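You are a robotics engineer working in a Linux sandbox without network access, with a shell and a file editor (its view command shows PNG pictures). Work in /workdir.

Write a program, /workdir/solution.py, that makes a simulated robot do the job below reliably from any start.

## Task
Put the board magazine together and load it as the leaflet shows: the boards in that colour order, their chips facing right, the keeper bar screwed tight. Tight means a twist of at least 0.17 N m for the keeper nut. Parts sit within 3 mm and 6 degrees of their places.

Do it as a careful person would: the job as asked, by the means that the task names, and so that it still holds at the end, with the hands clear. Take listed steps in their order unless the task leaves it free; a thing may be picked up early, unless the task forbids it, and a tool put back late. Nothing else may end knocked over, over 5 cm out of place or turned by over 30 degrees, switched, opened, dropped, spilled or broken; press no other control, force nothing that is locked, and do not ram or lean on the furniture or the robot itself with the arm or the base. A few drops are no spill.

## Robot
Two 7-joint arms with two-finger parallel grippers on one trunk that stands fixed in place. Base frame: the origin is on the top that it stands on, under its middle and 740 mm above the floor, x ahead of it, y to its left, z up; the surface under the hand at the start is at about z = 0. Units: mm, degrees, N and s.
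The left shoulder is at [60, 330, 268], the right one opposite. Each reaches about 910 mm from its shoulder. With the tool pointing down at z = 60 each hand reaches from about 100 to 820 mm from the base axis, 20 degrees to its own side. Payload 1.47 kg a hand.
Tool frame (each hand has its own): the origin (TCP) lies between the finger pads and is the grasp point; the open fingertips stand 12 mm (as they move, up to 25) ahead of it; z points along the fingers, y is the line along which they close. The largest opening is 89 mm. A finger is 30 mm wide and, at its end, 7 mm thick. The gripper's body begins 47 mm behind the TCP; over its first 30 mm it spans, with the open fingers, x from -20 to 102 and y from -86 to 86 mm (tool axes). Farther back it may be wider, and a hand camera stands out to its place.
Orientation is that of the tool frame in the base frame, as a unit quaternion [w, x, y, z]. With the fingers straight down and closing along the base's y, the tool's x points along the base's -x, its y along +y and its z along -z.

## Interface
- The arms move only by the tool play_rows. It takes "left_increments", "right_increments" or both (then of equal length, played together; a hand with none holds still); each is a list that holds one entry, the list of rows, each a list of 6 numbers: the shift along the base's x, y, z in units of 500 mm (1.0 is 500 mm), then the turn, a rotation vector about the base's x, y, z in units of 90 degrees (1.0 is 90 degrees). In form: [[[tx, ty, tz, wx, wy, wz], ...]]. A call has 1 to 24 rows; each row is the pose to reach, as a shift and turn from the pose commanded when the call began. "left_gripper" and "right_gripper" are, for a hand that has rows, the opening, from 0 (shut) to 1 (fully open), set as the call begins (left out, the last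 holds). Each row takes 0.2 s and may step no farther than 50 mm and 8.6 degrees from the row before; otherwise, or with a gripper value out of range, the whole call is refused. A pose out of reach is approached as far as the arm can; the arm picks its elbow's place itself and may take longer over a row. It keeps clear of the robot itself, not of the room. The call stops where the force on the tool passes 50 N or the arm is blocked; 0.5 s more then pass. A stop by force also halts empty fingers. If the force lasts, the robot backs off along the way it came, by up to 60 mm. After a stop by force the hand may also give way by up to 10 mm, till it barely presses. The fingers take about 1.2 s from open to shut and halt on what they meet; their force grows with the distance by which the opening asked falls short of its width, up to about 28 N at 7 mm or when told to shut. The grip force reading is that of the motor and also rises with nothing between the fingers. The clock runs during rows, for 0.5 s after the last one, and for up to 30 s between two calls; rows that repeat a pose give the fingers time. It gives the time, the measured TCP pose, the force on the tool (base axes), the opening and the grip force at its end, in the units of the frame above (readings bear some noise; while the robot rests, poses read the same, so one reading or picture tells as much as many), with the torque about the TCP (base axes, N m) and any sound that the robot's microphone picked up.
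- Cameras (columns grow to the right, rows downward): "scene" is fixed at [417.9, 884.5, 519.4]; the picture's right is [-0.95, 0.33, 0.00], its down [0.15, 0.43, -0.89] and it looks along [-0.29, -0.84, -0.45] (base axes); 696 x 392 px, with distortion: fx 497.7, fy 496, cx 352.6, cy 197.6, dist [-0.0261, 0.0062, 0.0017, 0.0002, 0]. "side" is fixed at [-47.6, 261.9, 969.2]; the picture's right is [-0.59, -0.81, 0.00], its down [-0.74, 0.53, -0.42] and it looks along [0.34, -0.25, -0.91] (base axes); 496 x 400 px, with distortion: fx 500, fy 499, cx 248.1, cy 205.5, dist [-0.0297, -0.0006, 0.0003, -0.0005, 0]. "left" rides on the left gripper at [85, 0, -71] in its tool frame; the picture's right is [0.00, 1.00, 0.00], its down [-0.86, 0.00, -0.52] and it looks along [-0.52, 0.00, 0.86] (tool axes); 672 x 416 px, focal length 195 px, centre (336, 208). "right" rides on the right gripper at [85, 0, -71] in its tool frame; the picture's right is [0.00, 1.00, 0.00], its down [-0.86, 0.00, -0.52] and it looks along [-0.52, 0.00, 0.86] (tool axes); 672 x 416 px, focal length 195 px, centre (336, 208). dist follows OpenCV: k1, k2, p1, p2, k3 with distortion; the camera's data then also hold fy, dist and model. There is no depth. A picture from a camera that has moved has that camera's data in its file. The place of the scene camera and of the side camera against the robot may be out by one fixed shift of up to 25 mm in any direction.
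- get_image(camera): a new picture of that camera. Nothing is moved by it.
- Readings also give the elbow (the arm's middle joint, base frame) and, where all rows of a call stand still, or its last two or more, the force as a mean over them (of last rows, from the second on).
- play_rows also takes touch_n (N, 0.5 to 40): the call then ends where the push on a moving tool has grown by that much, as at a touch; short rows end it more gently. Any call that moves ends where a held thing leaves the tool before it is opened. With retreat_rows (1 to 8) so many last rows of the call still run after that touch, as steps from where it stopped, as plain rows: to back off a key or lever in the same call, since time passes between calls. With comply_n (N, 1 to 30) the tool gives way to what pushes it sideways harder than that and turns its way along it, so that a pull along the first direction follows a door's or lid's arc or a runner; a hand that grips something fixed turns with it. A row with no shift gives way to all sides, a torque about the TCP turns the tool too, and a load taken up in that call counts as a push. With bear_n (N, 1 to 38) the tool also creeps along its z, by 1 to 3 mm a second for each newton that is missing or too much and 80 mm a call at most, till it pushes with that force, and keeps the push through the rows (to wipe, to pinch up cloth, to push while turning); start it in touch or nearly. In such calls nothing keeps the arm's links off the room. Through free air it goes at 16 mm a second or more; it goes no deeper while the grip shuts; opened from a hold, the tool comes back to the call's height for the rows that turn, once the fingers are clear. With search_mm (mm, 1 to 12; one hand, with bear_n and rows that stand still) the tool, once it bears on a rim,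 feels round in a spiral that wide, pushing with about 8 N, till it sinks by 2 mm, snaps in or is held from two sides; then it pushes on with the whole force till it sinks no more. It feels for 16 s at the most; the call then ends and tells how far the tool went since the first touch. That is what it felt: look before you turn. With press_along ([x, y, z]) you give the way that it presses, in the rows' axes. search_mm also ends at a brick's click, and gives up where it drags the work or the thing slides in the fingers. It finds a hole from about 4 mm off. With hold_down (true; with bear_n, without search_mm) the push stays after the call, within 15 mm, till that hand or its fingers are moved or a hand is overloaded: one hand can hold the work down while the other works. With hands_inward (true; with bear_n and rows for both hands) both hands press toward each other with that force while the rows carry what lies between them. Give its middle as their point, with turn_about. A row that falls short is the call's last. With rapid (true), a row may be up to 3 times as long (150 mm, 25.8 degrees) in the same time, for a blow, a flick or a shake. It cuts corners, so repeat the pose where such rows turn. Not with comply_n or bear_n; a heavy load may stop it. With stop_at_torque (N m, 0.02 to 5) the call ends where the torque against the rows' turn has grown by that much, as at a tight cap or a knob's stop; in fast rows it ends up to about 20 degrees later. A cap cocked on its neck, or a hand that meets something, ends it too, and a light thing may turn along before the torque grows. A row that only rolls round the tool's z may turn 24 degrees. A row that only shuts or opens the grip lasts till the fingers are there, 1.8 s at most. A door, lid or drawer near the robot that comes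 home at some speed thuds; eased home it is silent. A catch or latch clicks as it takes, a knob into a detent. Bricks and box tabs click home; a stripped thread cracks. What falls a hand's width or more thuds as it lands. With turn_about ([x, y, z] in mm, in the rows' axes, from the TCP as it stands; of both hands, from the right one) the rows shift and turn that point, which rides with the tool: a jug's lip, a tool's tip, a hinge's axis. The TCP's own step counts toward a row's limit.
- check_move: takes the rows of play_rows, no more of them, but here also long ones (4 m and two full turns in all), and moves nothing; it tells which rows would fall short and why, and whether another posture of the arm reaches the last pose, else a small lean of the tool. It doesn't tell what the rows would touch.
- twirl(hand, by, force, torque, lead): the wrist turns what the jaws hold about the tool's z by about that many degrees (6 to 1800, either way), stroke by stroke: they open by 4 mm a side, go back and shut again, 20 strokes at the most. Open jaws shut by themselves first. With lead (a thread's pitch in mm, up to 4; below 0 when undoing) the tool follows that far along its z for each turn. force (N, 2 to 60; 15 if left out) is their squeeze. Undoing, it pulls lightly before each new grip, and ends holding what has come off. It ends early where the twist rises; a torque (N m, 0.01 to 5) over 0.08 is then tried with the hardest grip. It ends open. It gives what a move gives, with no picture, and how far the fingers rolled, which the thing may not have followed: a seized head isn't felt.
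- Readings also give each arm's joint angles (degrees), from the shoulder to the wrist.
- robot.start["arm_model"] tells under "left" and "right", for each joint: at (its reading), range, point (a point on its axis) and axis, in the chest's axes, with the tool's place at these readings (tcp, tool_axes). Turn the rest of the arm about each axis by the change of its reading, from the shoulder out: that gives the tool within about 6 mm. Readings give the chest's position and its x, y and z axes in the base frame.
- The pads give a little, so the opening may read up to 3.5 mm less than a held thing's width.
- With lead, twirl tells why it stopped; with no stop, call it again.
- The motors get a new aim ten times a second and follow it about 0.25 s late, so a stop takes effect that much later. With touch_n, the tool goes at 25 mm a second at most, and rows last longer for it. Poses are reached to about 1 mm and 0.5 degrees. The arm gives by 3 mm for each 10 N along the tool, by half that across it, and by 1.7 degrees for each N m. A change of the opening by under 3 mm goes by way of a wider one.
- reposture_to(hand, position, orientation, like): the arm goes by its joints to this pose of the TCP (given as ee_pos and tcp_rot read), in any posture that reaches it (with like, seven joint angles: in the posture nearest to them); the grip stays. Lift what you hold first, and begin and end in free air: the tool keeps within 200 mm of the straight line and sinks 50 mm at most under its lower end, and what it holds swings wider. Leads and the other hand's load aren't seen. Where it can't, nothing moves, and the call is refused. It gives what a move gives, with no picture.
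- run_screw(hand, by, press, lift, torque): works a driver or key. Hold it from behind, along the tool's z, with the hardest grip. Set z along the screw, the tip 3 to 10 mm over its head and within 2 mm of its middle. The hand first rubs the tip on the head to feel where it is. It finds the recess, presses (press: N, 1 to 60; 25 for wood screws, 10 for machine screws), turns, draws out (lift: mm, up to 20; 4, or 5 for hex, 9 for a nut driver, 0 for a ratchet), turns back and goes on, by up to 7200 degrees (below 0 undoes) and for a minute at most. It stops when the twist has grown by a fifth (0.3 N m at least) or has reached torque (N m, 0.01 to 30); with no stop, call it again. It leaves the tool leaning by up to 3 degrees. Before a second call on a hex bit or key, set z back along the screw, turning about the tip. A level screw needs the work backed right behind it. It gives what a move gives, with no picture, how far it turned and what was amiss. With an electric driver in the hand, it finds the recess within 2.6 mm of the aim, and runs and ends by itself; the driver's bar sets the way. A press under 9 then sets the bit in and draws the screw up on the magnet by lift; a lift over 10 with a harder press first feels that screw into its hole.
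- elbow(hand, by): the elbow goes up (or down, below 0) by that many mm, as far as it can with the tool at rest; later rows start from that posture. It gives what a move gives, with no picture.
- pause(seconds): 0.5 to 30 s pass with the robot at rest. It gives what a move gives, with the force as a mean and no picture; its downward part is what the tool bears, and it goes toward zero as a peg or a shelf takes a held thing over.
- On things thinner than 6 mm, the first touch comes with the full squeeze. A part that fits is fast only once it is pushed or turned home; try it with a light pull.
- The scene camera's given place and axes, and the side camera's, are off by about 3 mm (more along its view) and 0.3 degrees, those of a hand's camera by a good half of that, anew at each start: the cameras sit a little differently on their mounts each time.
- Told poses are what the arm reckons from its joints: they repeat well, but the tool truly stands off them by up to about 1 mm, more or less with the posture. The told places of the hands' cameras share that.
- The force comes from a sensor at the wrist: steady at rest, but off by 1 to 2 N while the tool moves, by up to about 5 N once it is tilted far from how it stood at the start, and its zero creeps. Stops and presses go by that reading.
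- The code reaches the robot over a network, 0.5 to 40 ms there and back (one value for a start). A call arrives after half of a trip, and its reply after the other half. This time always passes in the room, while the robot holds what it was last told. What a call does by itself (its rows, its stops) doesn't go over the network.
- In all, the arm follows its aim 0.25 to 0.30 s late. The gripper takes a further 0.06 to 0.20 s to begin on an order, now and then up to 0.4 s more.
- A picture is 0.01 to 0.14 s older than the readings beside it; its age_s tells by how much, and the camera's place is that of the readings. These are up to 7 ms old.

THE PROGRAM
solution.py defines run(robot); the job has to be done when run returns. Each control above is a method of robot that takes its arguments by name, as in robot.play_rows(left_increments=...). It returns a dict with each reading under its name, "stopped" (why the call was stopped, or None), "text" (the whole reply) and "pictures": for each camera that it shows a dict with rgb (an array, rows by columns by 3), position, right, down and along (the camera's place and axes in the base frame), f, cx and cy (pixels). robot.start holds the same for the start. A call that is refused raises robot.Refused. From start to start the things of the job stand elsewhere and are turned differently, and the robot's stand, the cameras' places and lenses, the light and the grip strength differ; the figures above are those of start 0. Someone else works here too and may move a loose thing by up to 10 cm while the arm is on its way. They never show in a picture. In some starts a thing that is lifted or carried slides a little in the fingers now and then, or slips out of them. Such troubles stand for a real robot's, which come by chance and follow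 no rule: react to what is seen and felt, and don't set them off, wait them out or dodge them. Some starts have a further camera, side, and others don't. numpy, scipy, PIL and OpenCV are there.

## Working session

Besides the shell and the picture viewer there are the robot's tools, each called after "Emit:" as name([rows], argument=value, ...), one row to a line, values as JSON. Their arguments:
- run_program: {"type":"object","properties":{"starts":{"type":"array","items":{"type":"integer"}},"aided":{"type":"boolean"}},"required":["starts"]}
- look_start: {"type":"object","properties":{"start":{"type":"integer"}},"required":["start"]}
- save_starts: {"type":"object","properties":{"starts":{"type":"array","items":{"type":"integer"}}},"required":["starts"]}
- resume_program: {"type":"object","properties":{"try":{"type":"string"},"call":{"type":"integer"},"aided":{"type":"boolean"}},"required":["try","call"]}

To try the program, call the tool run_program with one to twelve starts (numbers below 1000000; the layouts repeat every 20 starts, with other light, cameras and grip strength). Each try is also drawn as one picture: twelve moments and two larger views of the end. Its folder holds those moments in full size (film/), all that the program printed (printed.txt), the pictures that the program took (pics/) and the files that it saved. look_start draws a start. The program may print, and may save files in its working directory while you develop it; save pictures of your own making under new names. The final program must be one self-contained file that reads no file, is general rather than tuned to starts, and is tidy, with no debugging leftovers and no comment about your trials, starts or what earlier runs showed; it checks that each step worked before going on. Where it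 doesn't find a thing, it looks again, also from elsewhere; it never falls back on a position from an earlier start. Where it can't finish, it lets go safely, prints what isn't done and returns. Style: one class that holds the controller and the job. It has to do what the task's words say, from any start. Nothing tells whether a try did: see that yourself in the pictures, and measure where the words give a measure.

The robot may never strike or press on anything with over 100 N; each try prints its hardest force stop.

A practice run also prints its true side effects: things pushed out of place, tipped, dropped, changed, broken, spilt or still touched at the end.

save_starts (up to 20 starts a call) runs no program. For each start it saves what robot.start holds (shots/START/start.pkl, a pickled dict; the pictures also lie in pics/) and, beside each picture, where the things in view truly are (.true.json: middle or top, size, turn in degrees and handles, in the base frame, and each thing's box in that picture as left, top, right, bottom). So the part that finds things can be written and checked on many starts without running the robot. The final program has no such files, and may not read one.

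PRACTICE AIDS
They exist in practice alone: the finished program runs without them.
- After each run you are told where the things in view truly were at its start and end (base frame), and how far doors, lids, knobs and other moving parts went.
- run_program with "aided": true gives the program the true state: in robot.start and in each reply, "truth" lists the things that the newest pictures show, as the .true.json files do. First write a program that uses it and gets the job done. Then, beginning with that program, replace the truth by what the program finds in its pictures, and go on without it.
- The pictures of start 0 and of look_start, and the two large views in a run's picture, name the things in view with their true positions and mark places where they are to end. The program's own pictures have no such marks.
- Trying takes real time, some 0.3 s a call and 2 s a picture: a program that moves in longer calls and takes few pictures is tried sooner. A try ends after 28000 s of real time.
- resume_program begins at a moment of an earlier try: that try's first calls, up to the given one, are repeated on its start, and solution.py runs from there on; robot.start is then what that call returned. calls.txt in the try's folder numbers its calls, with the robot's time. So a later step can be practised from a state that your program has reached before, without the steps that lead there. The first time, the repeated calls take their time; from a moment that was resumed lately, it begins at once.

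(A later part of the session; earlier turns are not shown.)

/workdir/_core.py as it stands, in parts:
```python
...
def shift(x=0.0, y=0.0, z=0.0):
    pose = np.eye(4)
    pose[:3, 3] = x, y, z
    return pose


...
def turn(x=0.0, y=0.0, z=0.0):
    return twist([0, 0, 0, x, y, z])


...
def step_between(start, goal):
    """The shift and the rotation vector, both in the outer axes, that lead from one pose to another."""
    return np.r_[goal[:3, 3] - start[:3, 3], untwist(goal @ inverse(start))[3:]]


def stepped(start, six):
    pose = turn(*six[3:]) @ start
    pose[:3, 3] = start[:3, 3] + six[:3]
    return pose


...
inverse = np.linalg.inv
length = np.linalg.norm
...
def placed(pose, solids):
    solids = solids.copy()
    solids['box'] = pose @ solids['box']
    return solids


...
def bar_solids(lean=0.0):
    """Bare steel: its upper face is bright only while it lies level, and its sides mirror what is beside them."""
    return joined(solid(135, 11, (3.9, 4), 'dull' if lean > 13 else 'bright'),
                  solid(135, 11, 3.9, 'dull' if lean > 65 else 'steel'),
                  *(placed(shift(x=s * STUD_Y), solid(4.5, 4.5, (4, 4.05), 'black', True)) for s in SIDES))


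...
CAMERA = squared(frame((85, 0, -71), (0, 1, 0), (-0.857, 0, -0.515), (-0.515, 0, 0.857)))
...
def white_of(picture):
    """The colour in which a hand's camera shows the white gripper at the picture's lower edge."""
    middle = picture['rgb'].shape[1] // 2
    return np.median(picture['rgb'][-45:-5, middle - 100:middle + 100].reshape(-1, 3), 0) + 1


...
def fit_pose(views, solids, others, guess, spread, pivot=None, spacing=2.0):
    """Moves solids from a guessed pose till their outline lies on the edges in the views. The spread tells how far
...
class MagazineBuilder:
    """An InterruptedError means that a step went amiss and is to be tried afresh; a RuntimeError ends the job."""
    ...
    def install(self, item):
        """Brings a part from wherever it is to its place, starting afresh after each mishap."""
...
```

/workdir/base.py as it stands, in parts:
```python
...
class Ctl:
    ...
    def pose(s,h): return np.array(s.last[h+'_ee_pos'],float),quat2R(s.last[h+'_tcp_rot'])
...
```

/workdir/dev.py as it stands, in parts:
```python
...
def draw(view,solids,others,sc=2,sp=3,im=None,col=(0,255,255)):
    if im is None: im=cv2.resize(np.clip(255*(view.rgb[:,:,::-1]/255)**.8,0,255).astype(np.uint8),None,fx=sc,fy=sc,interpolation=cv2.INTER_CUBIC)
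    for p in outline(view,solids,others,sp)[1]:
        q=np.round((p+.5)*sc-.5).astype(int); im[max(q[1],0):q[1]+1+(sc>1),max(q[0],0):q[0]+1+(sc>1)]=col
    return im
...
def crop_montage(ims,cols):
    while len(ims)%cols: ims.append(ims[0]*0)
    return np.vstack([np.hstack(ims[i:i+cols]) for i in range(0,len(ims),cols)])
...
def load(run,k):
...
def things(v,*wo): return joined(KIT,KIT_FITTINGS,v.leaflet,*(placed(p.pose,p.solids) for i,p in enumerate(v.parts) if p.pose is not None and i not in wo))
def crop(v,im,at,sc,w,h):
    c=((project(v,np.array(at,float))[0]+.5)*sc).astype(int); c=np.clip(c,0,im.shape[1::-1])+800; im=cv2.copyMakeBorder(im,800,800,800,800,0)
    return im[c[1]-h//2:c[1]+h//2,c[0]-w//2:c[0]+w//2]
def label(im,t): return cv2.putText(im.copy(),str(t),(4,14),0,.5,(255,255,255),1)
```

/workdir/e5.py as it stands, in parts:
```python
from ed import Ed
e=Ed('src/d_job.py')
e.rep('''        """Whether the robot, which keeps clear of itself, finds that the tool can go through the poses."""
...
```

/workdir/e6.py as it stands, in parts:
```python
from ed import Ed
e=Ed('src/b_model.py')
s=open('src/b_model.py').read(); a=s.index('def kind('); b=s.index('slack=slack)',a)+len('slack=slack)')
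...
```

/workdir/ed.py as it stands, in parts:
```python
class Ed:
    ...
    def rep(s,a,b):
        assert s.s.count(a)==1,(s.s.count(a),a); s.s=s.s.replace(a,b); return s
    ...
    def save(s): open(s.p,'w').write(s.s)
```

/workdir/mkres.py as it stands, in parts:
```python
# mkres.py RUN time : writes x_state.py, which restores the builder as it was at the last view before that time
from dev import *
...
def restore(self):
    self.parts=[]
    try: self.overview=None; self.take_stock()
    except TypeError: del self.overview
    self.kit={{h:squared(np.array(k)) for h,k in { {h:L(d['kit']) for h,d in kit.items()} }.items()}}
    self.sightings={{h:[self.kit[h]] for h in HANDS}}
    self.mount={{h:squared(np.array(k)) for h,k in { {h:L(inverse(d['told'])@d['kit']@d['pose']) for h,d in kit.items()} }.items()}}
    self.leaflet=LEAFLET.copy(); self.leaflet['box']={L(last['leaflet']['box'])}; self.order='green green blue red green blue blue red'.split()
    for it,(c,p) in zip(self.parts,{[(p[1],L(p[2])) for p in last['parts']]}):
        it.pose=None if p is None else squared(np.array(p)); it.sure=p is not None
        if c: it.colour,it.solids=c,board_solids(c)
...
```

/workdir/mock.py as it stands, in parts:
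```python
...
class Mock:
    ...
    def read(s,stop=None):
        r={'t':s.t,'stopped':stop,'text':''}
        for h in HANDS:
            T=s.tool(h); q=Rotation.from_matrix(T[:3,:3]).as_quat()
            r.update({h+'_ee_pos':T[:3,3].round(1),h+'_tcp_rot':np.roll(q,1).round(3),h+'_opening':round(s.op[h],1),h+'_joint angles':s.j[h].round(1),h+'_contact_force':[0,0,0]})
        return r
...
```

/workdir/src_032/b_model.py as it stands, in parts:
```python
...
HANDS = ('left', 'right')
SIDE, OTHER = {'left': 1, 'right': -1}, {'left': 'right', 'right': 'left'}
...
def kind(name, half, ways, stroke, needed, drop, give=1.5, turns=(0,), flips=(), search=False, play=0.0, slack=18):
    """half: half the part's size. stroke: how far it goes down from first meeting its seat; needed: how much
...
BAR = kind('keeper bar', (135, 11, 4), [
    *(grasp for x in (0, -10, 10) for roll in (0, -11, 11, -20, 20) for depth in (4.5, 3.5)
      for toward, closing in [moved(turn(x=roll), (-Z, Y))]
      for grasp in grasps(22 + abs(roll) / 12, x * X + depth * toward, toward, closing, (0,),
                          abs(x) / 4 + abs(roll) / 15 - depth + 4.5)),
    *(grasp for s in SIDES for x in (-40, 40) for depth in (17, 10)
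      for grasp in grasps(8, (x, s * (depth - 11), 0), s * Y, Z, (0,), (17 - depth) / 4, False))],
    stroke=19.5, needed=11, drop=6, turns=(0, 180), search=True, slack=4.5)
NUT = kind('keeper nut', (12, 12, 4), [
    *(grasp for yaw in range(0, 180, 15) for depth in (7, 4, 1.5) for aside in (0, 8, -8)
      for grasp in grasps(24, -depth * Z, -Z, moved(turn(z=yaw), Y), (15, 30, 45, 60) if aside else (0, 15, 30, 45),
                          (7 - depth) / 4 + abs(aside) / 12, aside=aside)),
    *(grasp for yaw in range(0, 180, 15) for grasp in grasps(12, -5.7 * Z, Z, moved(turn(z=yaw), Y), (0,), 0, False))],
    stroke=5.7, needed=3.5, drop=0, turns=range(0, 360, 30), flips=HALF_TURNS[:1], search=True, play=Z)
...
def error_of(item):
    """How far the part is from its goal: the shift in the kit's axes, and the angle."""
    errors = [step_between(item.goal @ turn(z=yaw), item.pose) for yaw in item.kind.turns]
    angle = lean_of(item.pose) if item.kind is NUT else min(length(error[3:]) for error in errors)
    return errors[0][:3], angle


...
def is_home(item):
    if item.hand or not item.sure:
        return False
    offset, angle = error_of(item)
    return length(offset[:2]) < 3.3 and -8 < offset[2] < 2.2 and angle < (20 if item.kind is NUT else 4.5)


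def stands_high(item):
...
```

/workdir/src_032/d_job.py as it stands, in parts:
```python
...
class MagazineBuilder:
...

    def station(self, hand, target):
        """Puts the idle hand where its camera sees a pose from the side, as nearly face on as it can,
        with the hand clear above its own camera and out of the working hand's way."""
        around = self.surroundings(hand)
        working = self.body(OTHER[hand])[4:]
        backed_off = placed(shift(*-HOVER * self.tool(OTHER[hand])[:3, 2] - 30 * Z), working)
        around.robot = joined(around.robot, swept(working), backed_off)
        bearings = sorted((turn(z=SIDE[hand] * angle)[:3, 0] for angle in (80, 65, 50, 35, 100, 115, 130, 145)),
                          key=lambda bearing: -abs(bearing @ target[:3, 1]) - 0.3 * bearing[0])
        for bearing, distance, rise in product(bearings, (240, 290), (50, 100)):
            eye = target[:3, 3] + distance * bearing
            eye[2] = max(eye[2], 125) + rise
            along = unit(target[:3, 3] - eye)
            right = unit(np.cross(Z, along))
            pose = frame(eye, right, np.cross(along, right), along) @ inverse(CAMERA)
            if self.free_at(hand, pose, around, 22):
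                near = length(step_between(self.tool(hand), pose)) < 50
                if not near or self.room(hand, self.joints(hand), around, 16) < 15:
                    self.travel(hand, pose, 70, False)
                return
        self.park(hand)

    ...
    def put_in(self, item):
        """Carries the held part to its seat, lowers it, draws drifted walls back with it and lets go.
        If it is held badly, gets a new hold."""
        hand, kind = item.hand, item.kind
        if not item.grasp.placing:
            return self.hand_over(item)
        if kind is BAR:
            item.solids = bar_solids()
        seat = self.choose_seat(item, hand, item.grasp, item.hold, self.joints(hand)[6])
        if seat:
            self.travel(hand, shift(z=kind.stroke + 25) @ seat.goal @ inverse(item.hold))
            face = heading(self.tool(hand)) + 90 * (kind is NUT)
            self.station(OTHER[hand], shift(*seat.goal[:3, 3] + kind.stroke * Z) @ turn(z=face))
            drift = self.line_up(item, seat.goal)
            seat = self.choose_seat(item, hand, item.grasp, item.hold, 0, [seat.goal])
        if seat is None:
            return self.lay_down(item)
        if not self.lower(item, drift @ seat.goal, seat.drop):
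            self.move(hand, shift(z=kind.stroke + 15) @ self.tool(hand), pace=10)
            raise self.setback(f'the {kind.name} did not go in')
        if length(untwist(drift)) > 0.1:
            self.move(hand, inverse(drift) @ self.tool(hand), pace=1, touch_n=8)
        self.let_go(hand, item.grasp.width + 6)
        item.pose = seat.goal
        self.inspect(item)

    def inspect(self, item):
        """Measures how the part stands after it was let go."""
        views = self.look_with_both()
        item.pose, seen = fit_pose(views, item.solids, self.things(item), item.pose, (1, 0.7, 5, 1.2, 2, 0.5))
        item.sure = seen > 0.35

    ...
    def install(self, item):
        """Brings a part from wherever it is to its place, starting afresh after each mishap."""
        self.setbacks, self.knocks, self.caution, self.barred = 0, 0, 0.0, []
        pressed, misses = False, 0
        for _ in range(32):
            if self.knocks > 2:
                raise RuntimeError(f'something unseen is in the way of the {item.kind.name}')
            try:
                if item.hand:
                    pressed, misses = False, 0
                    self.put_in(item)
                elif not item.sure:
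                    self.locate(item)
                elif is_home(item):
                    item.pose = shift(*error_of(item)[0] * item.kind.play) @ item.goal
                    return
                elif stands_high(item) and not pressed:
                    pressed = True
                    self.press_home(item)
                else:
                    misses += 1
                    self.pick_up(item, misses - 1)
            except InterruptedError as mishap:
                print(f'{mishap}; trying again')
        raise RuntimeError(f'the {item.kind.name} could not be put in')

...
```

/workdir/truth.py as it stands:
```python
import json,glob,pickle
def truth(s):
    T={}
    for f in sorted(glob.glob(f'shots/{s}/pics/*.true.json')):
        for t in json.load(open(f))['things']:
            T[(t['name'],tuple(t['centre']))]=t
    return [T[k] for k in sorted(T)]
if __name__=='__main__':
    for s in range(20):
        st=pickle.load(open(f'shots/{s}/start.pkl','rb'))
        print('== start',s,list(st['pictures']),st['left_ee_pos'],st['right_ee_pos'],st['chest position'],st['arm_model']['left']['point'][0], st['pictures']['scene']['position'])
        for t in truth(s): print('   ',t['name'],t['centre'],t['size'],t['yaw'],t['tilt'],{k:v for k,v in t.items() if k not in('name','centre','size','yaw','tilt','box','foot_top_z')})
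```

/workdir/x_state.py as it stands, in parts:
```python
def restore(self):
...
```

View /workdir/v/a.png

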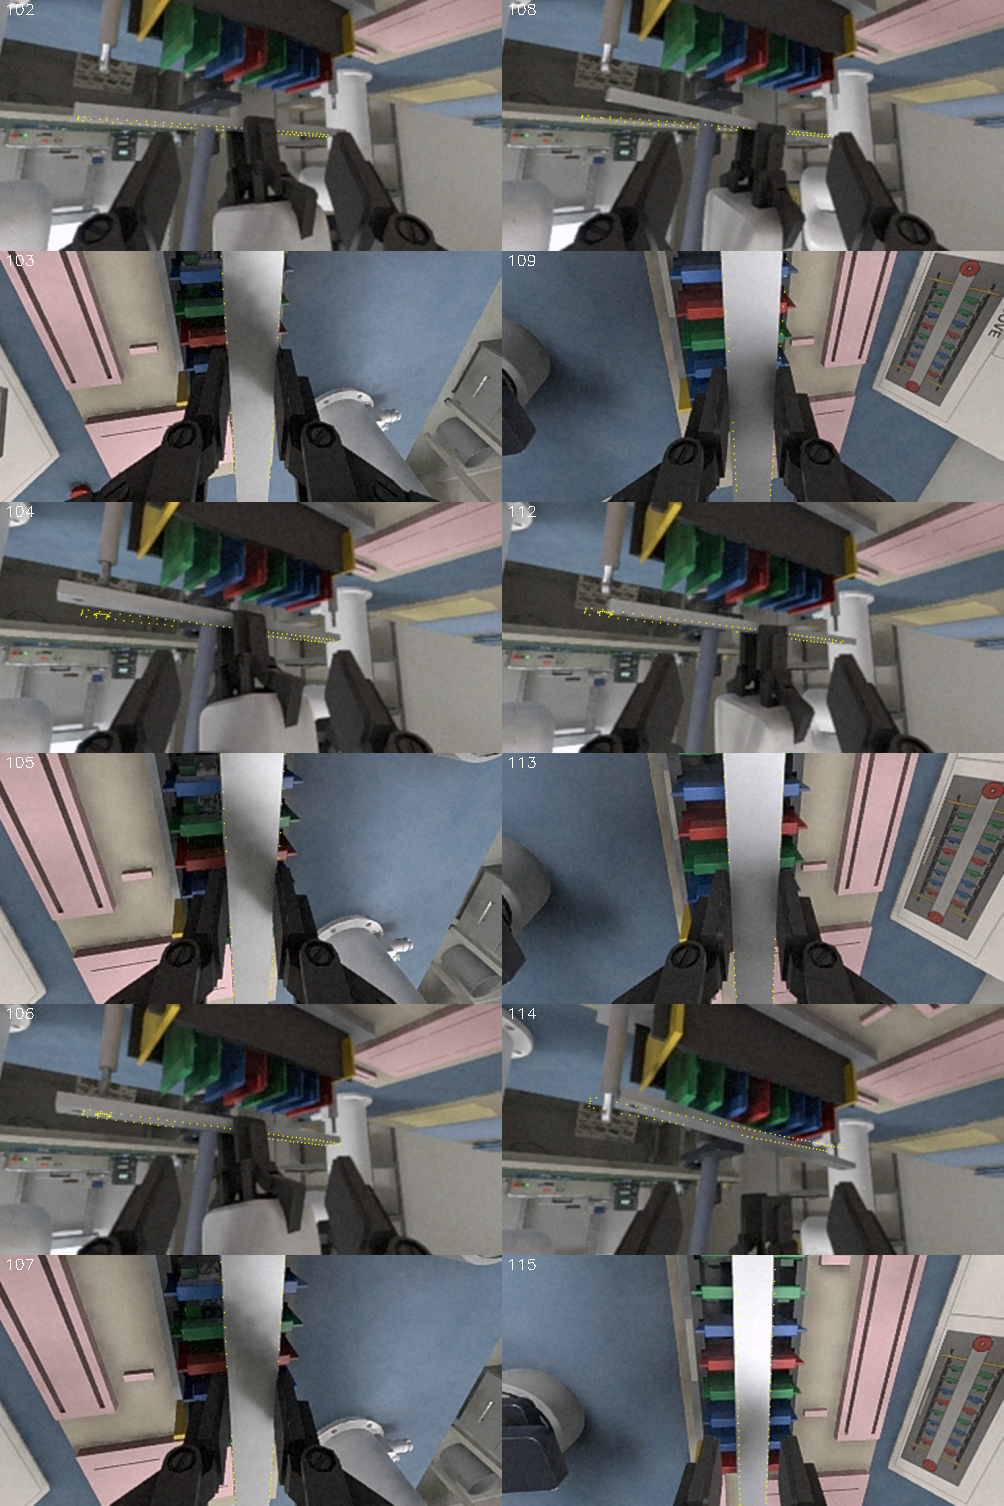

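```bash
cd /workdir; for d in runs/022_* runs/025_* runs/030_* runs/032_*; do f=$d/log.txt; [ -f $f ] || continue; python3 - $f <<'E'
import sys,re
L=open(sys.argv[1]).read().split('\n'); i=[k for k,l in enumerate(L) if 'INSTALL bar' in l]; j=[k for k,l in enumerate(L) if 'HOME bar' in l]
if i and j:
    o=sys.argv[1][5:17]+' '
    for l in L[i[0]:j[0]]:
        m=re.search(r'fit (\S+) 2 (\S+) moved \[\s*(\S+)',l)
        if m: o+=('I ' if m[1]=='inspect' else '')+m[2][1:]+'/'+m[3]+' '
        if m and m[1]=='inspect': o+='z'+l.split('at [')[1].split()[2]+' '
        m=re.search(r'lower drop (\d+)',l)
        if m: o+='d'+m[1]+' '
        m=re.search(r'lowered (\w+) \[\s*\S+\s+\S+\s+(\S+)',l)
        if m: o+=m[1][0]+m[2]+' '
    print(o[:150])
E
done
```

```text
022_start121 .92/0.2 .92/0.1 .68/1.6 .67/1.6 .68/0.2 .68/0.2 d4 T3.9 I .83/0. z121.2 
022_start123 .58/1.5 .84/0.1 .67/2. .67/2. .65/0. .65/0. d5 T6.3 I .87/-0.3 z121.2 
022_start125 .82/-1.7 .82/-1.7 .78/0.1 .78/0.1 d3 T2.7 I .9/0. z121.5 
022_start127 .79/-1.7 .79/-2.2 .72/-0.5 .72/-0.5 d4 T4.2 I .94/1. z121.3 
022_start128 .62/1.5 .61/1.6 .66/0.4 .66/0.4 .65/0.1 .65/0.1 d3 T3.5 I .76/0. z121.3 
022_start130 .64/1.9 .62/2. .64/0.1 .63/0. d3 T2.5 I .75/0.4 z121.3 
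022_start131 .85/-0.1 .85/-2. .74/-0.1 .76/-6.4 d4 T4.4 I .9/0.8 z121.3 
022_start133 .67/1.3 .73/4.2 .66/1. .65/1. d5 T4.9 I .75/0.1 z121.8 
022_start136 .9/0.2 .9/0.2 .84/0.3 .83/0.3 d4 T3.9 I .94/0. z121.2 
022_start137 .68/1.2 .79/0.6 .74/0.1 .73/0.1 .73/0.2 .73/0.2 d2 T2.2 I .89/0.5 z121.2 
022_start138 .65/1.8 .65/1.8 .66/0.3 .67/0.3 d4 T4.1 I .83/0.4 z121.3 
022_start139 .83/2.8 .83/2.9 .68/-0.8 .68/-0.8 d5 T4.8 I .8/-0.1 z121.2 
025_start160 .68/1.6 .69/1.7 .7/0.9 .69/1. d4 T3.6 I .79/0.4 z121.2 
025_start162 .69/2.2 .9/0.1 .65/2.2 .65/2.2 .64/0.1 .64/0.1 d5 T5. I .84/0.2 z121.3 
025_start164 .63/2.1 .64/2.1 .68/-0.1 .68/-0.1 d3 T3.1 I .76/0.4 z121.4 
025_start166 .85/-1.7 .83/-1.8 .84/-0.2 .84/-0.2 d3 T2.6 I .95/0.1 z121.2 
025_start169 .73/1.8 .8/1.8 .72/0.5 .72/0.5 d4 T3.8 I .85/0.1 z121.3 
025_start172 .78/1.4 .82/1.7 .61/0.4 .61/0.4 .71/0.2 .71/0.2 d4 T4. I .81/0.6 z121.3 
025_start174 .62/1.6 .61/1.7 .64/0.3 .65/0.3 d3 T3. I .81/-0.2 z121.2 
025_start176 .81/-1.3 .8/-1.3 .78/-0.3 .78/-0.3 d4 T3.9 I .93/0.3 z121.2 
030_start180 .8/1.4 .73/1.5 .67/0.5 .66/0.5 d5 T5. I .77/0.1 z121.2 
030_start183 .7/1.9 .87/-0.8 .77/2.6 .77/2.6 .76/0.3 .75/0.3 d5 T5. I .9/0.3 z121.4 
030_start185 .79/-1.9 .79/-2. .82/-0.3 .82/-0.3 d4 T3.8 I .92/0.1 z121.3 
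030_start187 .85/-1.7 .86/-1.7 .7/-0.7 .71/-0.7 d4 T4.2 I .91/0.3 z121.2 
030_start189 .67/2.7 .67/2.8 .68/0.3 .68/0.3 d4 T3.8 I .68/-0.1 z121.3 
030_start191 .8/-1.5 .83/3. .79/0.7 .75/-2.3 d4 T4. I .88/-0.4 z121.4 
030_start193 .66/1.7 .66/1.7 .73/-0. .72/-0. d4 T4.3 I .77/-0.1 z121.4 
030_start194 .62/2. .57/-0.1 .69/0.5 .68/0.6 .67/0.1 .68/0.1 d4 T4.1 I .73/-0.6 z121.3 
030_start195 .68/-0.1 .66/-0.9 .63/-0.3 .62/-0.3 .65/0.3 .65/0.3 d4 T3.7 I .76/-0. z121.3 
030_start198 .67/1.2 .67/1.2 .69/0.5 .69/0.5 d4 T4.2 I .82/-0.1 z121.3 
032_start236 .82/-1.7 .82/-1.6 .73/-0.4 .73/-0.4 d3 T3.1 I .9/0.7 z121.2 
032_start240 .71/0.7 .71/0.6 .68/0.6 .68/0.6 d4 T4. I .81/0.1 z121.2 
032_start241 .66/1.8 .62/-7.3 .64/0.2 .65/0.4 d4 T4.1 I .72/-0.1 z121.4 
032_start242 .61/1.5 .85/-12.2 .58/-0.1 .59/-4.7 .6/1.8 .6/1.4 d4 F9.4 .52/0.8 .54/1. .55/-1.3 .59/5.2 .59/-1.9 .6/-2.2 d2 T8.1 I .47/0.6 z118.1 
032_start244 .75/1.3 .73/1.6 .72/0.8 .72/0.8 .69/-0.1 .69/-0.1 d4 T3.7 I .87/-0.1 z121.3 
032_start245 .77/-1.1 .82/0.5 .68/-0.6 .68/-0.6 .7/-0.1 .7/-0.1 d3 T2.9 I .88/0.1 z121.2 
032_start247 .76/-2. .74/-2. .71/-0.2 .71/-0.2 d3 T3.1 I .94/0.3 z121.2 
032_start249 .69/-0.4 .73/-0.7 .72/-0.1 .73/-0.1 d5 T4.7 I .82/0.1 z121.5 
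032_start251 .79/0.1 .81/4.4 .69/0.3 .7/2.9 d4 T3.9 I .86/0.3 z120.9 
032_start253 .69/1.7 .67/1.7 .63/0.1 .62/0.1 .65/-0. .64/-0. d4 T4.5 I .71/0.5 z121.5 
032_start254 .64/2.4 .65/2.3 .64/0.2 .64/0.2 d4 T4.2 I .75/-0.4 z121.3 
032_start255 .74/2.6 .72/3. .66/-0.4 .65/-0.4 .66/0.2 .67/0.2 d4 T3.7 I .82/-0.1 z121.1 
```

```bash
cd /workdir; sed -n '/^def outline/,/^def misfit/p' src/c_vision.py
```

```text
def outline(view, solids, others, spacing):
    """The points of the solids' outlines that are in sight: for each its place, its pixel, the outward direction
    there and the change of tint that is expected across it, which is zero where a paint meets its like."""
    eye, scene = view.pose[:3, 3], joined(solids, others, view.robot)
    found = [silhouette(eye, piece, spacing) for piece in solids]
    points, along = (np.vstack(column) for column in zip(*found))
    owner = np.repeat(np.arange(len(solids)), [len(f[0]) for f in found])
    pixels, depth = project(view, points)
    keep = (depth > 20) & in_picture(view, pixels) & (solids['paint'][owner] != 'steel')
    points, along, owner, pixels, depth = (a[keep] for a in (points, along, owner, pixels, depth))
    normal = unit(project(view, points + along)[0] - pixels)[:, ::-1] * (1, -1)
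    inward = project(view, 0.98 * points + 0.02 * solids['box'][owner, :3, 3])[0] - pixels
    normal *= -np.sign((inward * normal).sum(1, keepdims=True))
    probes = np.vstack([pixels - 1.2 * normal, pixels + 1.5 * normal, pixels])
    reach, hit = (a.reshape(3, -1) for a in cast(eye, rays_through(view, probes), scene))
    paints = np.append(scene['paint'], 'room')
    tints = np.array([TINT.get(paint, TINT['room']) for paint in paints])
    contrast = tints[owner] - tints[hit[1]]
    contrast[(np.abs(contrast[:, 0]) < 0.11) | (hit[1] < 0) | (paints[hit[1]] == 'unknown'), 0] = 0
    distinct = length(contrast, axis=1) > np.where(paints[hit[1]] == 'unknown', 0.3, 0.08)
    crease = (hit[1] >= 0) & (hit[1] < len(solids)) & (paints[hit[1]] == paints[owner])
    keep = ((paints[hit[0]] == paints[owner]) & (hit[0] >= 0) & (hit[0] < len(solids)) & (reach[2] > depth - 1.5)
            & (distinct | crease))
    return points[keep], pixels[keep], normal[keep], contrast[keep]


def profiles(image, pixels, normal, offsets):
    """The image along short lines across an outline: at the offsets, and at two more half pixels on either side."""
    wider = np.r_[offsets[0] - (1, 0.5), offsets, offsets[-1] + (0.5, 1)]
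    line = pixels[:, None] + wider[:, None] * normal[:, None]
    sideways = (normal[:, ::-1] * (1, -1))[:, None]
    return sum(sample(image, line + k * sideways) for k in (-1.2, 0, 1.2)) / 3


def edge_profiles(view, pose, solids, others, offsets, spacing):
    """Across each outline point: how well the picture shows the expected edge at each offset (pixels), how
    sharply it changes there, and how far the point moves across for each part of a small twist of the pose."""
    found = outline(view, placed(pose, solids), others, spacing)
    points, pixels, normal, contrast = (column[found[3].any(1)] for column in found)
    if not len(points):
        return np.zeros((0, len(offsets))), np.zeros((0, len(offsets))), np.zeros((0, 6))
    tints, rgb = (profiles(image, pixels, normal, offsets) for image in (view.tint, view.rgb))
    match = np.einsum('nsc,nc->ns', tints[:, :-4] - tints[:, 4:], contrast / (contrast ** 2).sum(1, keepdims=True))
    sharpness = length(rgb[:, 1:-3] - rgb[:, 3:-1], axis=2)
    depth = project(view, points)[1][:, None]
    across = np.column_stack([normal * view.focal, -((pixels - view.centre) * normal).sum(1)]) / depth
    across = across @ view.pose[:3, :3].T @ pose[:3, :3]
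    return match, sharpness, np.hstack([across, np.radians(np.cross(moved(inverse(pose), points), across))])


def best_twist(match, slopes, offsets, spread):
    """Searches the twists within about twice the spread for the one that lays most points on edges."""
    random = np.random.default_rng(0)
    some = random.permutation(len(match))[:350]
    match, slopes = np.clip(match[some] / 0.5, 0, 1).astype(np.float32), slopes[some]
    best = np.zeros((1, 6))
    for scale, blur in ((1.0, 3.0), (0.45, 2.0), (0.2, 1.2), (0.08, 0.6)):
        soft = cv2.GaussianBlur(match, (25, 1), blur)
        tried = np.vstack([best, best[random.integers(len(best), size=1200)]
                           + random.normal(size=(1200, 6)) * spread * scale])
        index = np.clip(np.round((tried @ slopes.T - offsets[0]) * 2).astype(int), 0, len(offsets) - 1)
        score = soft[np.arange(len(soft)), index].mean(1) - 0.002 * ((tried / spread) ** 2).sum(1)
        best = tried[np.argsort(-score)[:12]]
    return best[0]


def fit_pose(views, solids, others, guess, spread, pivot=None, spacing=2.0):
    """Moves solids from a guessed pose till their outline lies on the edges in the views. The spread tells how far
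    the guess may be out (mm and degrees), in its own frame or the pivot's. Also gives the share of the outline seen."""
    pose = pivot = guess if pivot is None else pivot
    solids, spread = placed(inverse(pivot) @ guess, solids), np.array(spread, float)
    for reach, window in ((30, None), (6, 2.5), (4, 1.5)):
        offsets = np.arange(-reach, reach + 0.1, 0.5)
        match, sharpness, slopes = (np.vstack(column) for column in zip(
            *(edge_profiles(view, pose, solids, others, offsets, spacing) for view in views)))
        if len(match) < 12:
            return guess, 0.0
        if window is None:
            pose = pose @ twist(best_twist(match, slopes, offsets, spread))
            continue
        rows, change, so_far = np.arange(len(match)), np.zeros(6), untwist(inverse(pivot) @ pose)
        for _ in range(4):
            peak = np.where(np.abs(offsets - (slopes @ change)[:, None]) <= window, match, -9).argmax(1)
            seen = match[rows, peak] > 0.15
            close = np.abs(offsets - offsets[peak, None]) <= 1
            peak = np.clip(np.where(close, sharpness, -1).argmax(1), 1, len(offsets) - 2)
            before, top, after = (sharpness[rows, peak + k] for k in (-1, 0, 1))
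            bend = np.minimum(before - 2 * top + after, -1e-6)
            found = offsets[peak] + np.clip(0.25 * (before - after) / bend, -0.25, 0.25)
            for _ in range(3):
                weight = seen / (1 + ((found - slopes @ change) / (0.3 * window)) ** 2) / 0.8 ** 2
                change = np.linalg.solve((slopes.T * weight) @ slopes + np.diag(spread ** -2),
                                         slopes.T @ (weight * found) - so_far / spread ** 2)
        pose = pose @ twist(change)
    return pose @ inverse(pivot) @ guess, float(np.mean(seen & (np.abs(found - slopes @ change) < 1.0)))


def misfit(tints, expected):
```

```bash
cd /workdir; python3 - <<'E'
import glob,re,numpy as np,collections
D=collections.defaultdict(list); H=collections.defaultdict(list)
for f in sorted(glob.glob('runs/02[25]_*/log.txt')+glob.glob('runs/03[02]_*/log.txt')):
    k=None
    for l in open(f):
        m=re.search(r'INSTALL ([a-z]+).*goal \[(.*?)\]',l)
        if m: k=m[1]; g=[float(x) for x in m[2].split()]
        m=re.search(r'fit inspect 2 (\S+) moved .* at \[(.*?)\]',l)
        if m: D[k].append((float(m[1]),float(m[2].split()[2])-g[2],f[5:17]))
        m=re.search(r'lower drop (\d+)',l)
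        if m: d=int(m[1])
        m=re.search(r'lowered True \[\s*\S+\s+\S+\s+(\S+)',l)
        if m and float(m[1])>d+1.5: H[k].append((d,float(m[1]),f[5:17]))
for k,v in D.items():
    a=np.array([x[:2] for x in v]); print(k,len(v),'seen',np.percentile(a[:,0],[0,1,5,50]).round(2),'dz',np.percentile(a[:,1],[0,1,50,99,100]).round(1),sorted(v)[:3]); print('    caught-accepted',H[k][:8])
E
```

```text
wall 87 seen [0.73 0.75 0.78 0.86] dz [-2.2 -1.9 -0.2  0.4  0.4] [(0.73, -0.29999999999999716, '032_start241'), (0.75, -0.7999999999999972, '032_start255'), (0.77, -0.5, '022_start130')]
    caught-accepted []
plate 84 seen [0.83 0.84 0.86 0.93] dz [-1.6 -1.5  0.4  2.   2. ] [(0.83, 0.7999999999999972, '032_start241'), (0.84, -0.20000000000000284, '032_start236'), (0.84, 0.5999999999999943, '030_start189')]
    caught-accepted [(0, 14.9, '025_start165')]
board 336 seen [0.55 0.62 0.67 0.8 ] dz [-3.6 -2.1  0.4  4.1  4.2] [(0.55, 0.7000000000000028, '032_start254'), (0.61, -1.2999999999999972, '030_start195'), (0.61, 2.5999999999999943, '032_start241')]
    caught-accepted []
bar 42 seen [0.47 0.56 0.71 0.82] dz [-2.9 -1.8  0.3  0.7  0.8] [(0.47, -2.9000000000000057, '032_start242'), (0.68, 0.29999999999999716, '030_start189'), (0.71, 0.5, '032_start253')]
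    caught-accepted [(2, 8.1, '032_start242')]
nut 165 seen [0.23 0.59 0.63 0.8 ] dz [-11.7 -11.2  -5.9   0.3   1.6] [(0.23, -1.9000000000000057, '025_start174'), (0.59, -7.5, '030_start194'), (0.59, -7.199999999999989, '030_start198')]
    caught-accepted [(0, 1.9, '025_start164'), (0, 1.9, '025_start174')]
```

```bash
cd /workdir; export OMP_NUM_THREADS=1 OPENBLAS_NUM_THREADS=1; cat x_t.py; python3 - <<'E'
from ed import Ed
e = Ed('src/d_job.py')
e.rep('''    def station(self, hand, target):
        """Puts the idle hand where its camera sees a pose from the side, as nearly face on as it can,
        with the hand clear above its own camera and out of the working hand's way."""''',
'''    def station(self, hand, target, above=0):
        """Puts the idle hand where its camera sees a pose from the side or from above that, as nearly face on as
        it can, with the hand clear above its own camera and out of the working hand's way."""''')
e.rep("eye[2] = max(eye[2], 125) + rise\n", "eye[2] = max(eye[2], 125) + rise + above\n")
e.rep('''            self.station(OTHER[hand], shift(*seat.goal[:3, 3] + kind.stroke * Z) @ turn(z=face))
''', '''            self.station(OTHER[hand], shift(*seat.goal[:3, 3] + kind.stroke * Z) @ turn(z=face), 110 * (kind is BAR))
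''')
e.rep("item.sure = seen > 0.35", "item.sure = seen > 0.52")
e.rep('''        """Brings a part from wherever it is to its place, starting afresh after each mishap."""
        self.setbacks, self.knocks, self.caution, self.barred = 0, 0, 0.0, []
        pressed, misses = False, 0
''', '''        """Brings a part from wherever it is to its place, starting afresh after each mishap.
        A part that keeps failing to go in is laid down and taken anew."""
        self.setbacks, self.knocks, self.caution, self.barred = 0, 0, 0.0, []
        pressed, misses, tries = False, 0, 0
''')
e.rep('''                    pressed, misses = False, 0
                    self.put_in(item)
''', '''                    pressed, misses, tries = False, 0, tries + 1
                    (self.put_in if tries % 6 else self.lay_down)(item)
''')
e.rep('''                    misses += 1
''', '''                    misses, tries = misses + 1, 0
''')
e.save()
e = Ed('src/b_model.py')
e.rep("stroke=19.5, needed=11, drop=6", "stroke=19.5, needed=14, drop=6")
e.rep('''    offset, angle = error_of(item)
    return length(offset[:2]) < 3.3 and -8 < offset[2] < 2.2 and angle < (20 if item.kind is NUT else 4.5)
''', '''    offset, angle = error_of(item)
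    lowest, most = (-2, 2.5) if item.kind is BAR else (-8, 20 if item.kind is NUT else 4.5)
    return length(offset[:2]) < 3.3 and lowest < offset[2] < 2.2 and angle < most
''')
e.save()
e = Ed('mkres.py')
e.rep("    self.sightings=", "    self.whites={ {h:[white_of(dict(rgb=cv2.imdecode(x['rgb'],1))).tolist() for x in D if x['hand']==h][:3] for h in HANDS} }\n    self.sightings=")
e.save()
E
awk 'length>120' src/*; grep -h -A40 "INSTALL bar" runs/02[25]_*/log.txt runs/03[02]_*/log.txt | grep "fit inspect" | sed 's/.*at //' | awk '{$1=$1};1' | tr -d '[]' | awk '{print $4,$5,$6}' | tr '\n' ';'; grep -n " 77[0-9]\.\| 76[0-9]\." runs/032_start242/calls.txt | tail -6
```

```text
def _job(self):
    restore(self); plate = self.plates[0]; plate.goal = self.across_walls(PLATE_Y, 64)
    plate.pose = shift(0, 95.75, 113.9); plate.hand = 'left'; plate.hold = inverse(self.tool('left')) @ plate.pose
    plate.grasp = min((g for g in PLATE.grasps if g.placing), key=lambda g: length(untwist(g.pose @ plate.hold)))
    print(self.lower(plate, plate.goal, 0)); self.let_go('left', 10); plate.pose = plate.goal; self.inspect(plate)
    self.install(plate)
MagazineBuilder.do_job=_job
0.6 0.5 90.;1.3 1.2 90.;0.8 1.1 90.1;0.6 0.7 90.;0.5 0.4 90.;0.7 0.5 89.9;0.4 0.6 90.;0.1 0.5 90.1;0.7 0.9 90.2;0.5 0.4 90.;0.5 0.4 90.2;0.5 0.3 90.;0.5 0.5 90.;0.2 0.2 90.1;0.5 0.7 90.;0.5 0.5 90.;0.7 0.6 89.9;0.6 0.4 90.1;0.8 0.9 90.;0.6 0.5 90.;0.3 0.3 90.;0.8 1. 90.1;1. 1.1 90.;0.5 0.5 90.1;0.9 1.2 90.1;0.5 0.5 90.;0.8 0.7 90.;0.7 0.7 90.;0.6 0.6 90.;1.7 2. 90.;0.8 0.6 90.;0.7 0.7 90.1;0.7 0.7 90.;1.3 1.4 90.1;0.7 0.8 90.;0.3 0.5 90.1;1.5 1.7 90.;0.4 0.5 90.;1.3 1.1 89.9;1. 0.8 90.;450:450 770.9 s play_rows
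451:451 772.6 s play_rows
452:452 772.7 s get_image
453:453 772.9 s get_image
454:454 775.1 s reposture_to
455:455 775.2 s check_move
```

```bash
cd /workdir; export OMP_NUM_THREADS=1 OPENBLAS_NUM_THREADS=1; python3 - <<'E'
from ed import Ed
e = Ed('src/b_model.py')
e.rep('''    lowest, most = (-2, 2.5) if item.kind is BAR else (-8, 20 if item.kind is NUT else 4.5)
    return length(offset[:2]) < 3.3 and lowest < offset[2] < 2.2 and angle < most
''', '''    lowest = -2 if item.kind is BAR else -8
    return length(offset[:2]) < 3.3 and lowest < offset[2] < 2.2 and angle < (20 if item.kind is NUT else 4.5)
''')
e.save()
E
python3 mkres.py 032_start242 772.9 11 12 13; cat > x_t.py <<'E'

def _job(self):
    restore(self)
    for it in self.parts[:12]: it.goal = it.pose
    self.install(self.bar)
MagazineBuilder.do_job=_job
E
cat x_state.py x_t.py > x_tt.py; ./build.sh dev x_tt.py
```

```text
772.6 [(11, [0.0, 33.0, 72.0, 0.0, 0.0, 0.0]), (12, [88.0, 0.0, 20.0, 0.0, 0.0, 90.0]), (13, [230.0, 328.0, 9.0, -0.0, 0.0, 1.0])]
2023 solution.py
```

Emit:
resume_program(try="032_start242", call=453)

```text
start 242: the program ran to its end; ended at 813 s after 28 calls; force stops 0; side effects: none; picture: runs/033_start242/film.png
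truly, at the start (base frame, mm): grooved wall middle [394.0, 70.0, 44.0], turned -90.0 degrees; grooved wall middle [366.0, 70.0, 44.0], turned 90.0 degrees; green finished board middle [360.0, 346.0, 52.0], turned 0.0 degrees; green finished board middle [280.0, -134.0, 52.0], turned 0.0 degrees; blue finished board middle [360.0, -214.0, 52.0], turned 0.0 degrees; red finished board middle [280.0, 266.0, 52.0], turned 0.0 degrees; green finished board middle [280.0, -214.0, 52.0], turned 0.0 degrees; blue finished board middle [280.0, 346.0, 52.0], turned 0.0 degrees; blue finished board middle [360.0, 266.0, 52.0], turned 0.0 degrees; red finished board middle [360.0, -134.0, 52.0], turned 0.0 degrees; end plate middle [198.0, 295.0, 30.0], turned -90.0 degrees; end plate middle [198.0, -155.0, 30.0], turned -90.0 degrees; keeper bar middle [322.0, 70.0, 20.0], turned -90.0 degrees; keeper nut middle [463.0, 398.0, 7.0], turned 125.0 degrees; keeper nut middle [396.0, -268.0, 15.0], turned -56.0 degrees; board magazine leaflet middle [550.0, 98.0, 133.0], turned -93.0 degrees
truly, at the end (base frame, mm): grooved wall middle [271.0, 70.0, 50.0], turned -90.0 degrees; grooved wall middle [197.0, 70.0, 50.0], turned 90.0 degrees; green finished board middle [234.0, 57.0, 72.0], turned 0.0 degrees; green finished board middle [234.0, 145.0, 72.0], turned 0.0 degrees; blue finished board middle [233.0, 101.0, 72.0], turned 0.0 degrees; red finished board middle [234.0, -9.0, 72.0], turned 0.0 degrees; green finished board middle [233.0, 123.0, 72.0], turned 0.0 degrees; blue finished board middle [234.0, 35.0, 72.0], turned 0.0 degrees; blue finished board middle [234.0, 13.0, 72.0], turned 0.0 degrees; red finished board middle [234.0, 79.0, 72.0], turned 0.0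 degrees; end plate middle [234.0, 165.0, 64.0], turned 180.0 degrees; end plate middle [234.0, -24.0, 64.0], turned 0.0 degrees; keeper bar middle [234.0, 71.0, 121.0], turned -90.0 degrees; keeper nut middle [463.0, 398.0, 7.0], turned 125.0 degrees; keeper nut middle [396.0, -268.0, 15.0], turned -56.0 degrees; magazine base middle [234.0, 70.0, 72.0], turned -90.0 degrees
```

```bash
cd /workdir; export OMP_NUM_THREADS=1 OPENBLAS_NUM_THREADS=1; grep -E "look|fit|lower|HOME|!!" runs/033_start242/log.txt | cut -c1-130; cat > t242.py <<'E'
from dev import *
run=sys.argv[1]; ims=[]
for k in map(int,sys.argv[2:]):
    v=load(run,k); p=v.parts[12].pose
    im=draw(v,placed(p,bar_solids()),things(v,12),2,6)
    ims.append(label(crop(v,im,p[:3,3],2,660,380),k))
cv2.imwrite('v/a.png',crop_montage(ims,2))
E
python3 t242.py 033_start242 1 3 5 7 2>&1 | tail -1
```

```text
  787.0     2   look 0 r True [117.2 -85.3 170.8] kit [233.43  69.78   0.71  -0.19   0.08   0.1 ]
  802.5     3   look 1 l True [197.6 137.9 301.2] kit [233.47  69.66  -0.25  -0.12  -0.09  -0.06]
  802.5     4   look 2 r True [ 18.3 -84.  259.2] kit [233.85  69.65  -0.21  -0.15   0.03   0.05]
  802.5     4   fit <genexpr> 2 0.64 moved [ 1.9  0.5 -0.4  0.6  0.2  0. ] at [ -0.3   1.9 165.6   0.4   0.7  90. ]
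  802.5     4   fit <genexpr> 2 0.64 moved [ 2.   0.5 -0.4  0.6  0.2  0. ] at [ -0.3   2.  165.6   0.4   0.7  90. ]
  804.5     4   look 3 l True [197.8 137.9 301.3] kit [233.35  69.74  -0.25  -0.12  -0.11  -0.05]
  804.5     4   look 4 r True [ 17.1 -86.7 243.8] kit [233.95  69.75  -0.14  -0.15   0.02   0.04]
  804.5     5   fit <genexpr> 2 0.66 moved [-0.  -0.  -0.4  0.6 -0.   0. ] at [ -0.4   0.2 150.5   0.6   0.3  90. ]
  804.5     5   fit <genexpr> 2 0.66 moved [-0.  -0.  -0.4  0.6 -0.   0. ] at [ -0.4   0.2 150.5   0.6   0.3  90. ]
  806.3     5 lower drop 3 hold change [ 1.4  0.5 -0.8  1.2  0.1  0. ]
  809.5     5 lowered True [ 0.3  0.4  3.1  0.1  0.2 -0. ]
  812.3     5   look 5 l True [197.6 137.8 301.3] kit [233.38  69.75  -0.21  -0.12  -0.09  -0.06]
  812.3     5   look 6 r True [ 26.9 -86.3 277.4] kit [233.74  69.42  -0.4   -0.15   0.02   0.01]
  812.3     6   fit inspect 2 0.94 moved [ 0.4  0.1 -0.5  1.8 -0.1 -0. ] at [ -0.1   0.4 120.5   1.5   1.4  90. ]
  812.3     6 HOME bar12 [0. 0. 0.] 0.0
IndexError: list index out of range
```

```bash
cd /workdir; export OMP_NUM_THREADS=1 OPENBLAS_NUM_THREADS=1; python3 t242.py 033_start242 1 3 5 6
```

```text
(no output)
```

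View /workdir/v/a.png

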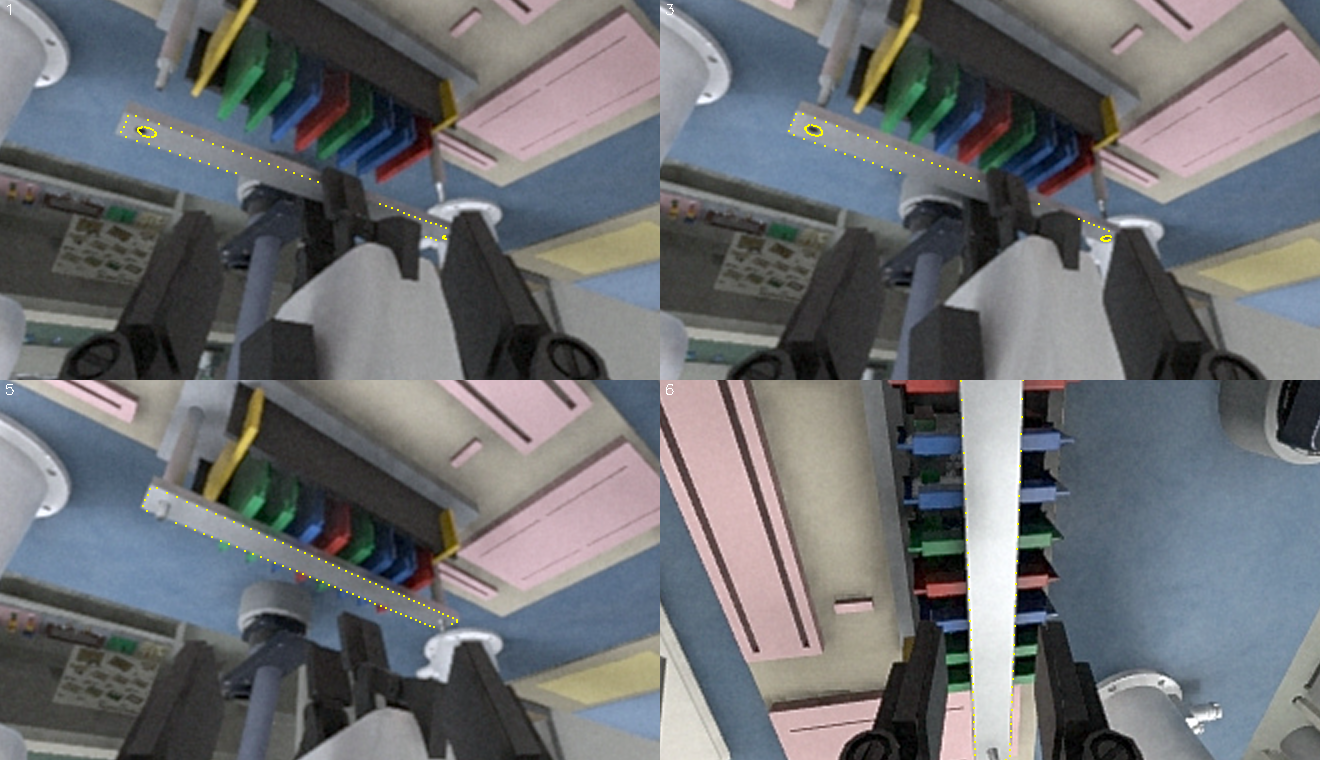

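```bash
cd /workdir; export OMP_NUM_THREADS=1 OPENBLAS_NUM_THREADS=1; cat > t242b.py <<'E'
from dev import *
run=sys.argv[1]
def starts_fit(V,known,pose,tool,starts):
    tilt,pads=1,tool@shift(z=15)
    fits=[fit_pose(V,bar_solids(),known,stepped(pose,np.r_[slide*tool[:3,0],angle*tool[:3,1]]),(free,.7,free,tilt,free,tilt),pads) for free,angle,slide in starts]
    near,*others=fits; far=max(others,key=lambda f:f[1])
    return far if far[1]>near[1]+.08 else near
for ks in sys.argv[2:]:
    a,b=map(int,ks.split(',')); V=[load(run,a),load(run,b)]; own=[v for v in V if v.hand==v.parts[12].hand][0]
    tool=own.pose@inverse(CAMERA); known=things(V[1],12)
    true=starts_fit(V,known,V[1].parts[12].pose,tool,[(1.5,0,0),(6,0,0)])[0]
    for name,S in (('now',[(1.5,0,0),(6,0,0)]),):
      for ang in (0,3,-3,7,-7):
        o=f'{name} ang {ang:2d}: '
        for sl in (-14,-8,-4,0,4,8,14):
            g=tool@shift(z=15)@shift(x=sl)@turn(y=ang)@shift(z=-15)@inverse(tool)@true
            p,seen=starts_fit(V,known,g,tool,S); e=step_between(true,p)
            o+=f'{e[1]:5.1f}/{e[3]:4.1f}/{seen:.2f} '
        print(o)
E
python3 t242b.py 033_start242 1,2 3,4
```

```text
now ang  0:   0.1/ 0.0/0.65   8.0/ 0.0/0.59   2.7/ 0.0/0.63   0.1/ 0.0/0.65  -0.1/ 0.0/0.67  -8.0/ 0.0/0.62 -13.4/ 0.0/0.63 
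now ang  3:   0.1/ 0.0/0.65   6.6/-0.0/0.61   0.2/-0.0/0.64   0.1/-0.0/0.65  -0.1/-0.0/0.67  -8.0/-0.0/0.62 -13.3/ 0.0/0.63 
now ang -3:   0.1/ 0.0/0.65   6.9/ 0.1/0.60   0.2/ 0.1/0.65   0.1/ 0.0/0.65  -0.1/ 0.0/0.67  -8.0/ 0.1/0.63 -13.3/ 0.1/0.64 
now ang  7:   2.5/-0.0/0.65   7.8/-0.1/0.60   2.7/-0.1/0.65   0.0/-0.1/0.65  -0.9/ 0.0/0.64  -7.8/-0.0/0.62 -13.2/ 0.0/0.63 
now ang -7:   0.1/ 0.1/0.67   7.6/ 0.1/0.58   0.1/ 0.0/0.65   0.1/ 0.1/0.65  -0.1/ 0.1/0.66  -7.8/ 0.1/0.63 -13.3/ 0.1/0.63 
now ang  0:   0.0/ 0.0/0.67   2.8/-0.0/0.67   0.1/ 0.0/0.66   0.0/ 0.0/0.66  -0.2/ 0.0/0.68  -8.1/ 0.0/0.63 -13.7/ 0.0/0.66 
now ang  3:   0.0/ 0.0/0.66   2.6/-0.1/0.67   0.1/-0.0/0.67  -0.0/-0.0/0.67  -0.1/-0.0/0.67  -8.0/-0.1/0.64 -13.7/-0.0/0.65 
now ang -3:   2.2/-0.0/0.67   6.7/ 0.0/0.63   0.1/ 0.1/0.66   0.0/ 0.0/0.66  -0.1/ 0.0/0.67  -2.5/ 0.1/0.66 -13.7/ 0.0/0.65 
now ang  7:   0.0/-0.0/0.68   5.7/-0.1/0.64   0.1/-0.1/0.68   0.0/-0.0/0.67  -0.1/-0.0/0.67  -8.0/-0.0/0.63 -13.8/-0.1/0.66 
now ang -7:   0.0/ 0.0/0.68   6.6/ 0.1/0.61   0.1/ 0.1/0.67  -0.0/ 0.1/0.67  -0.1/ 0.1/0.67  -6.7/ 0.1/0.64 -13.7/ 0.1/0.65 
```

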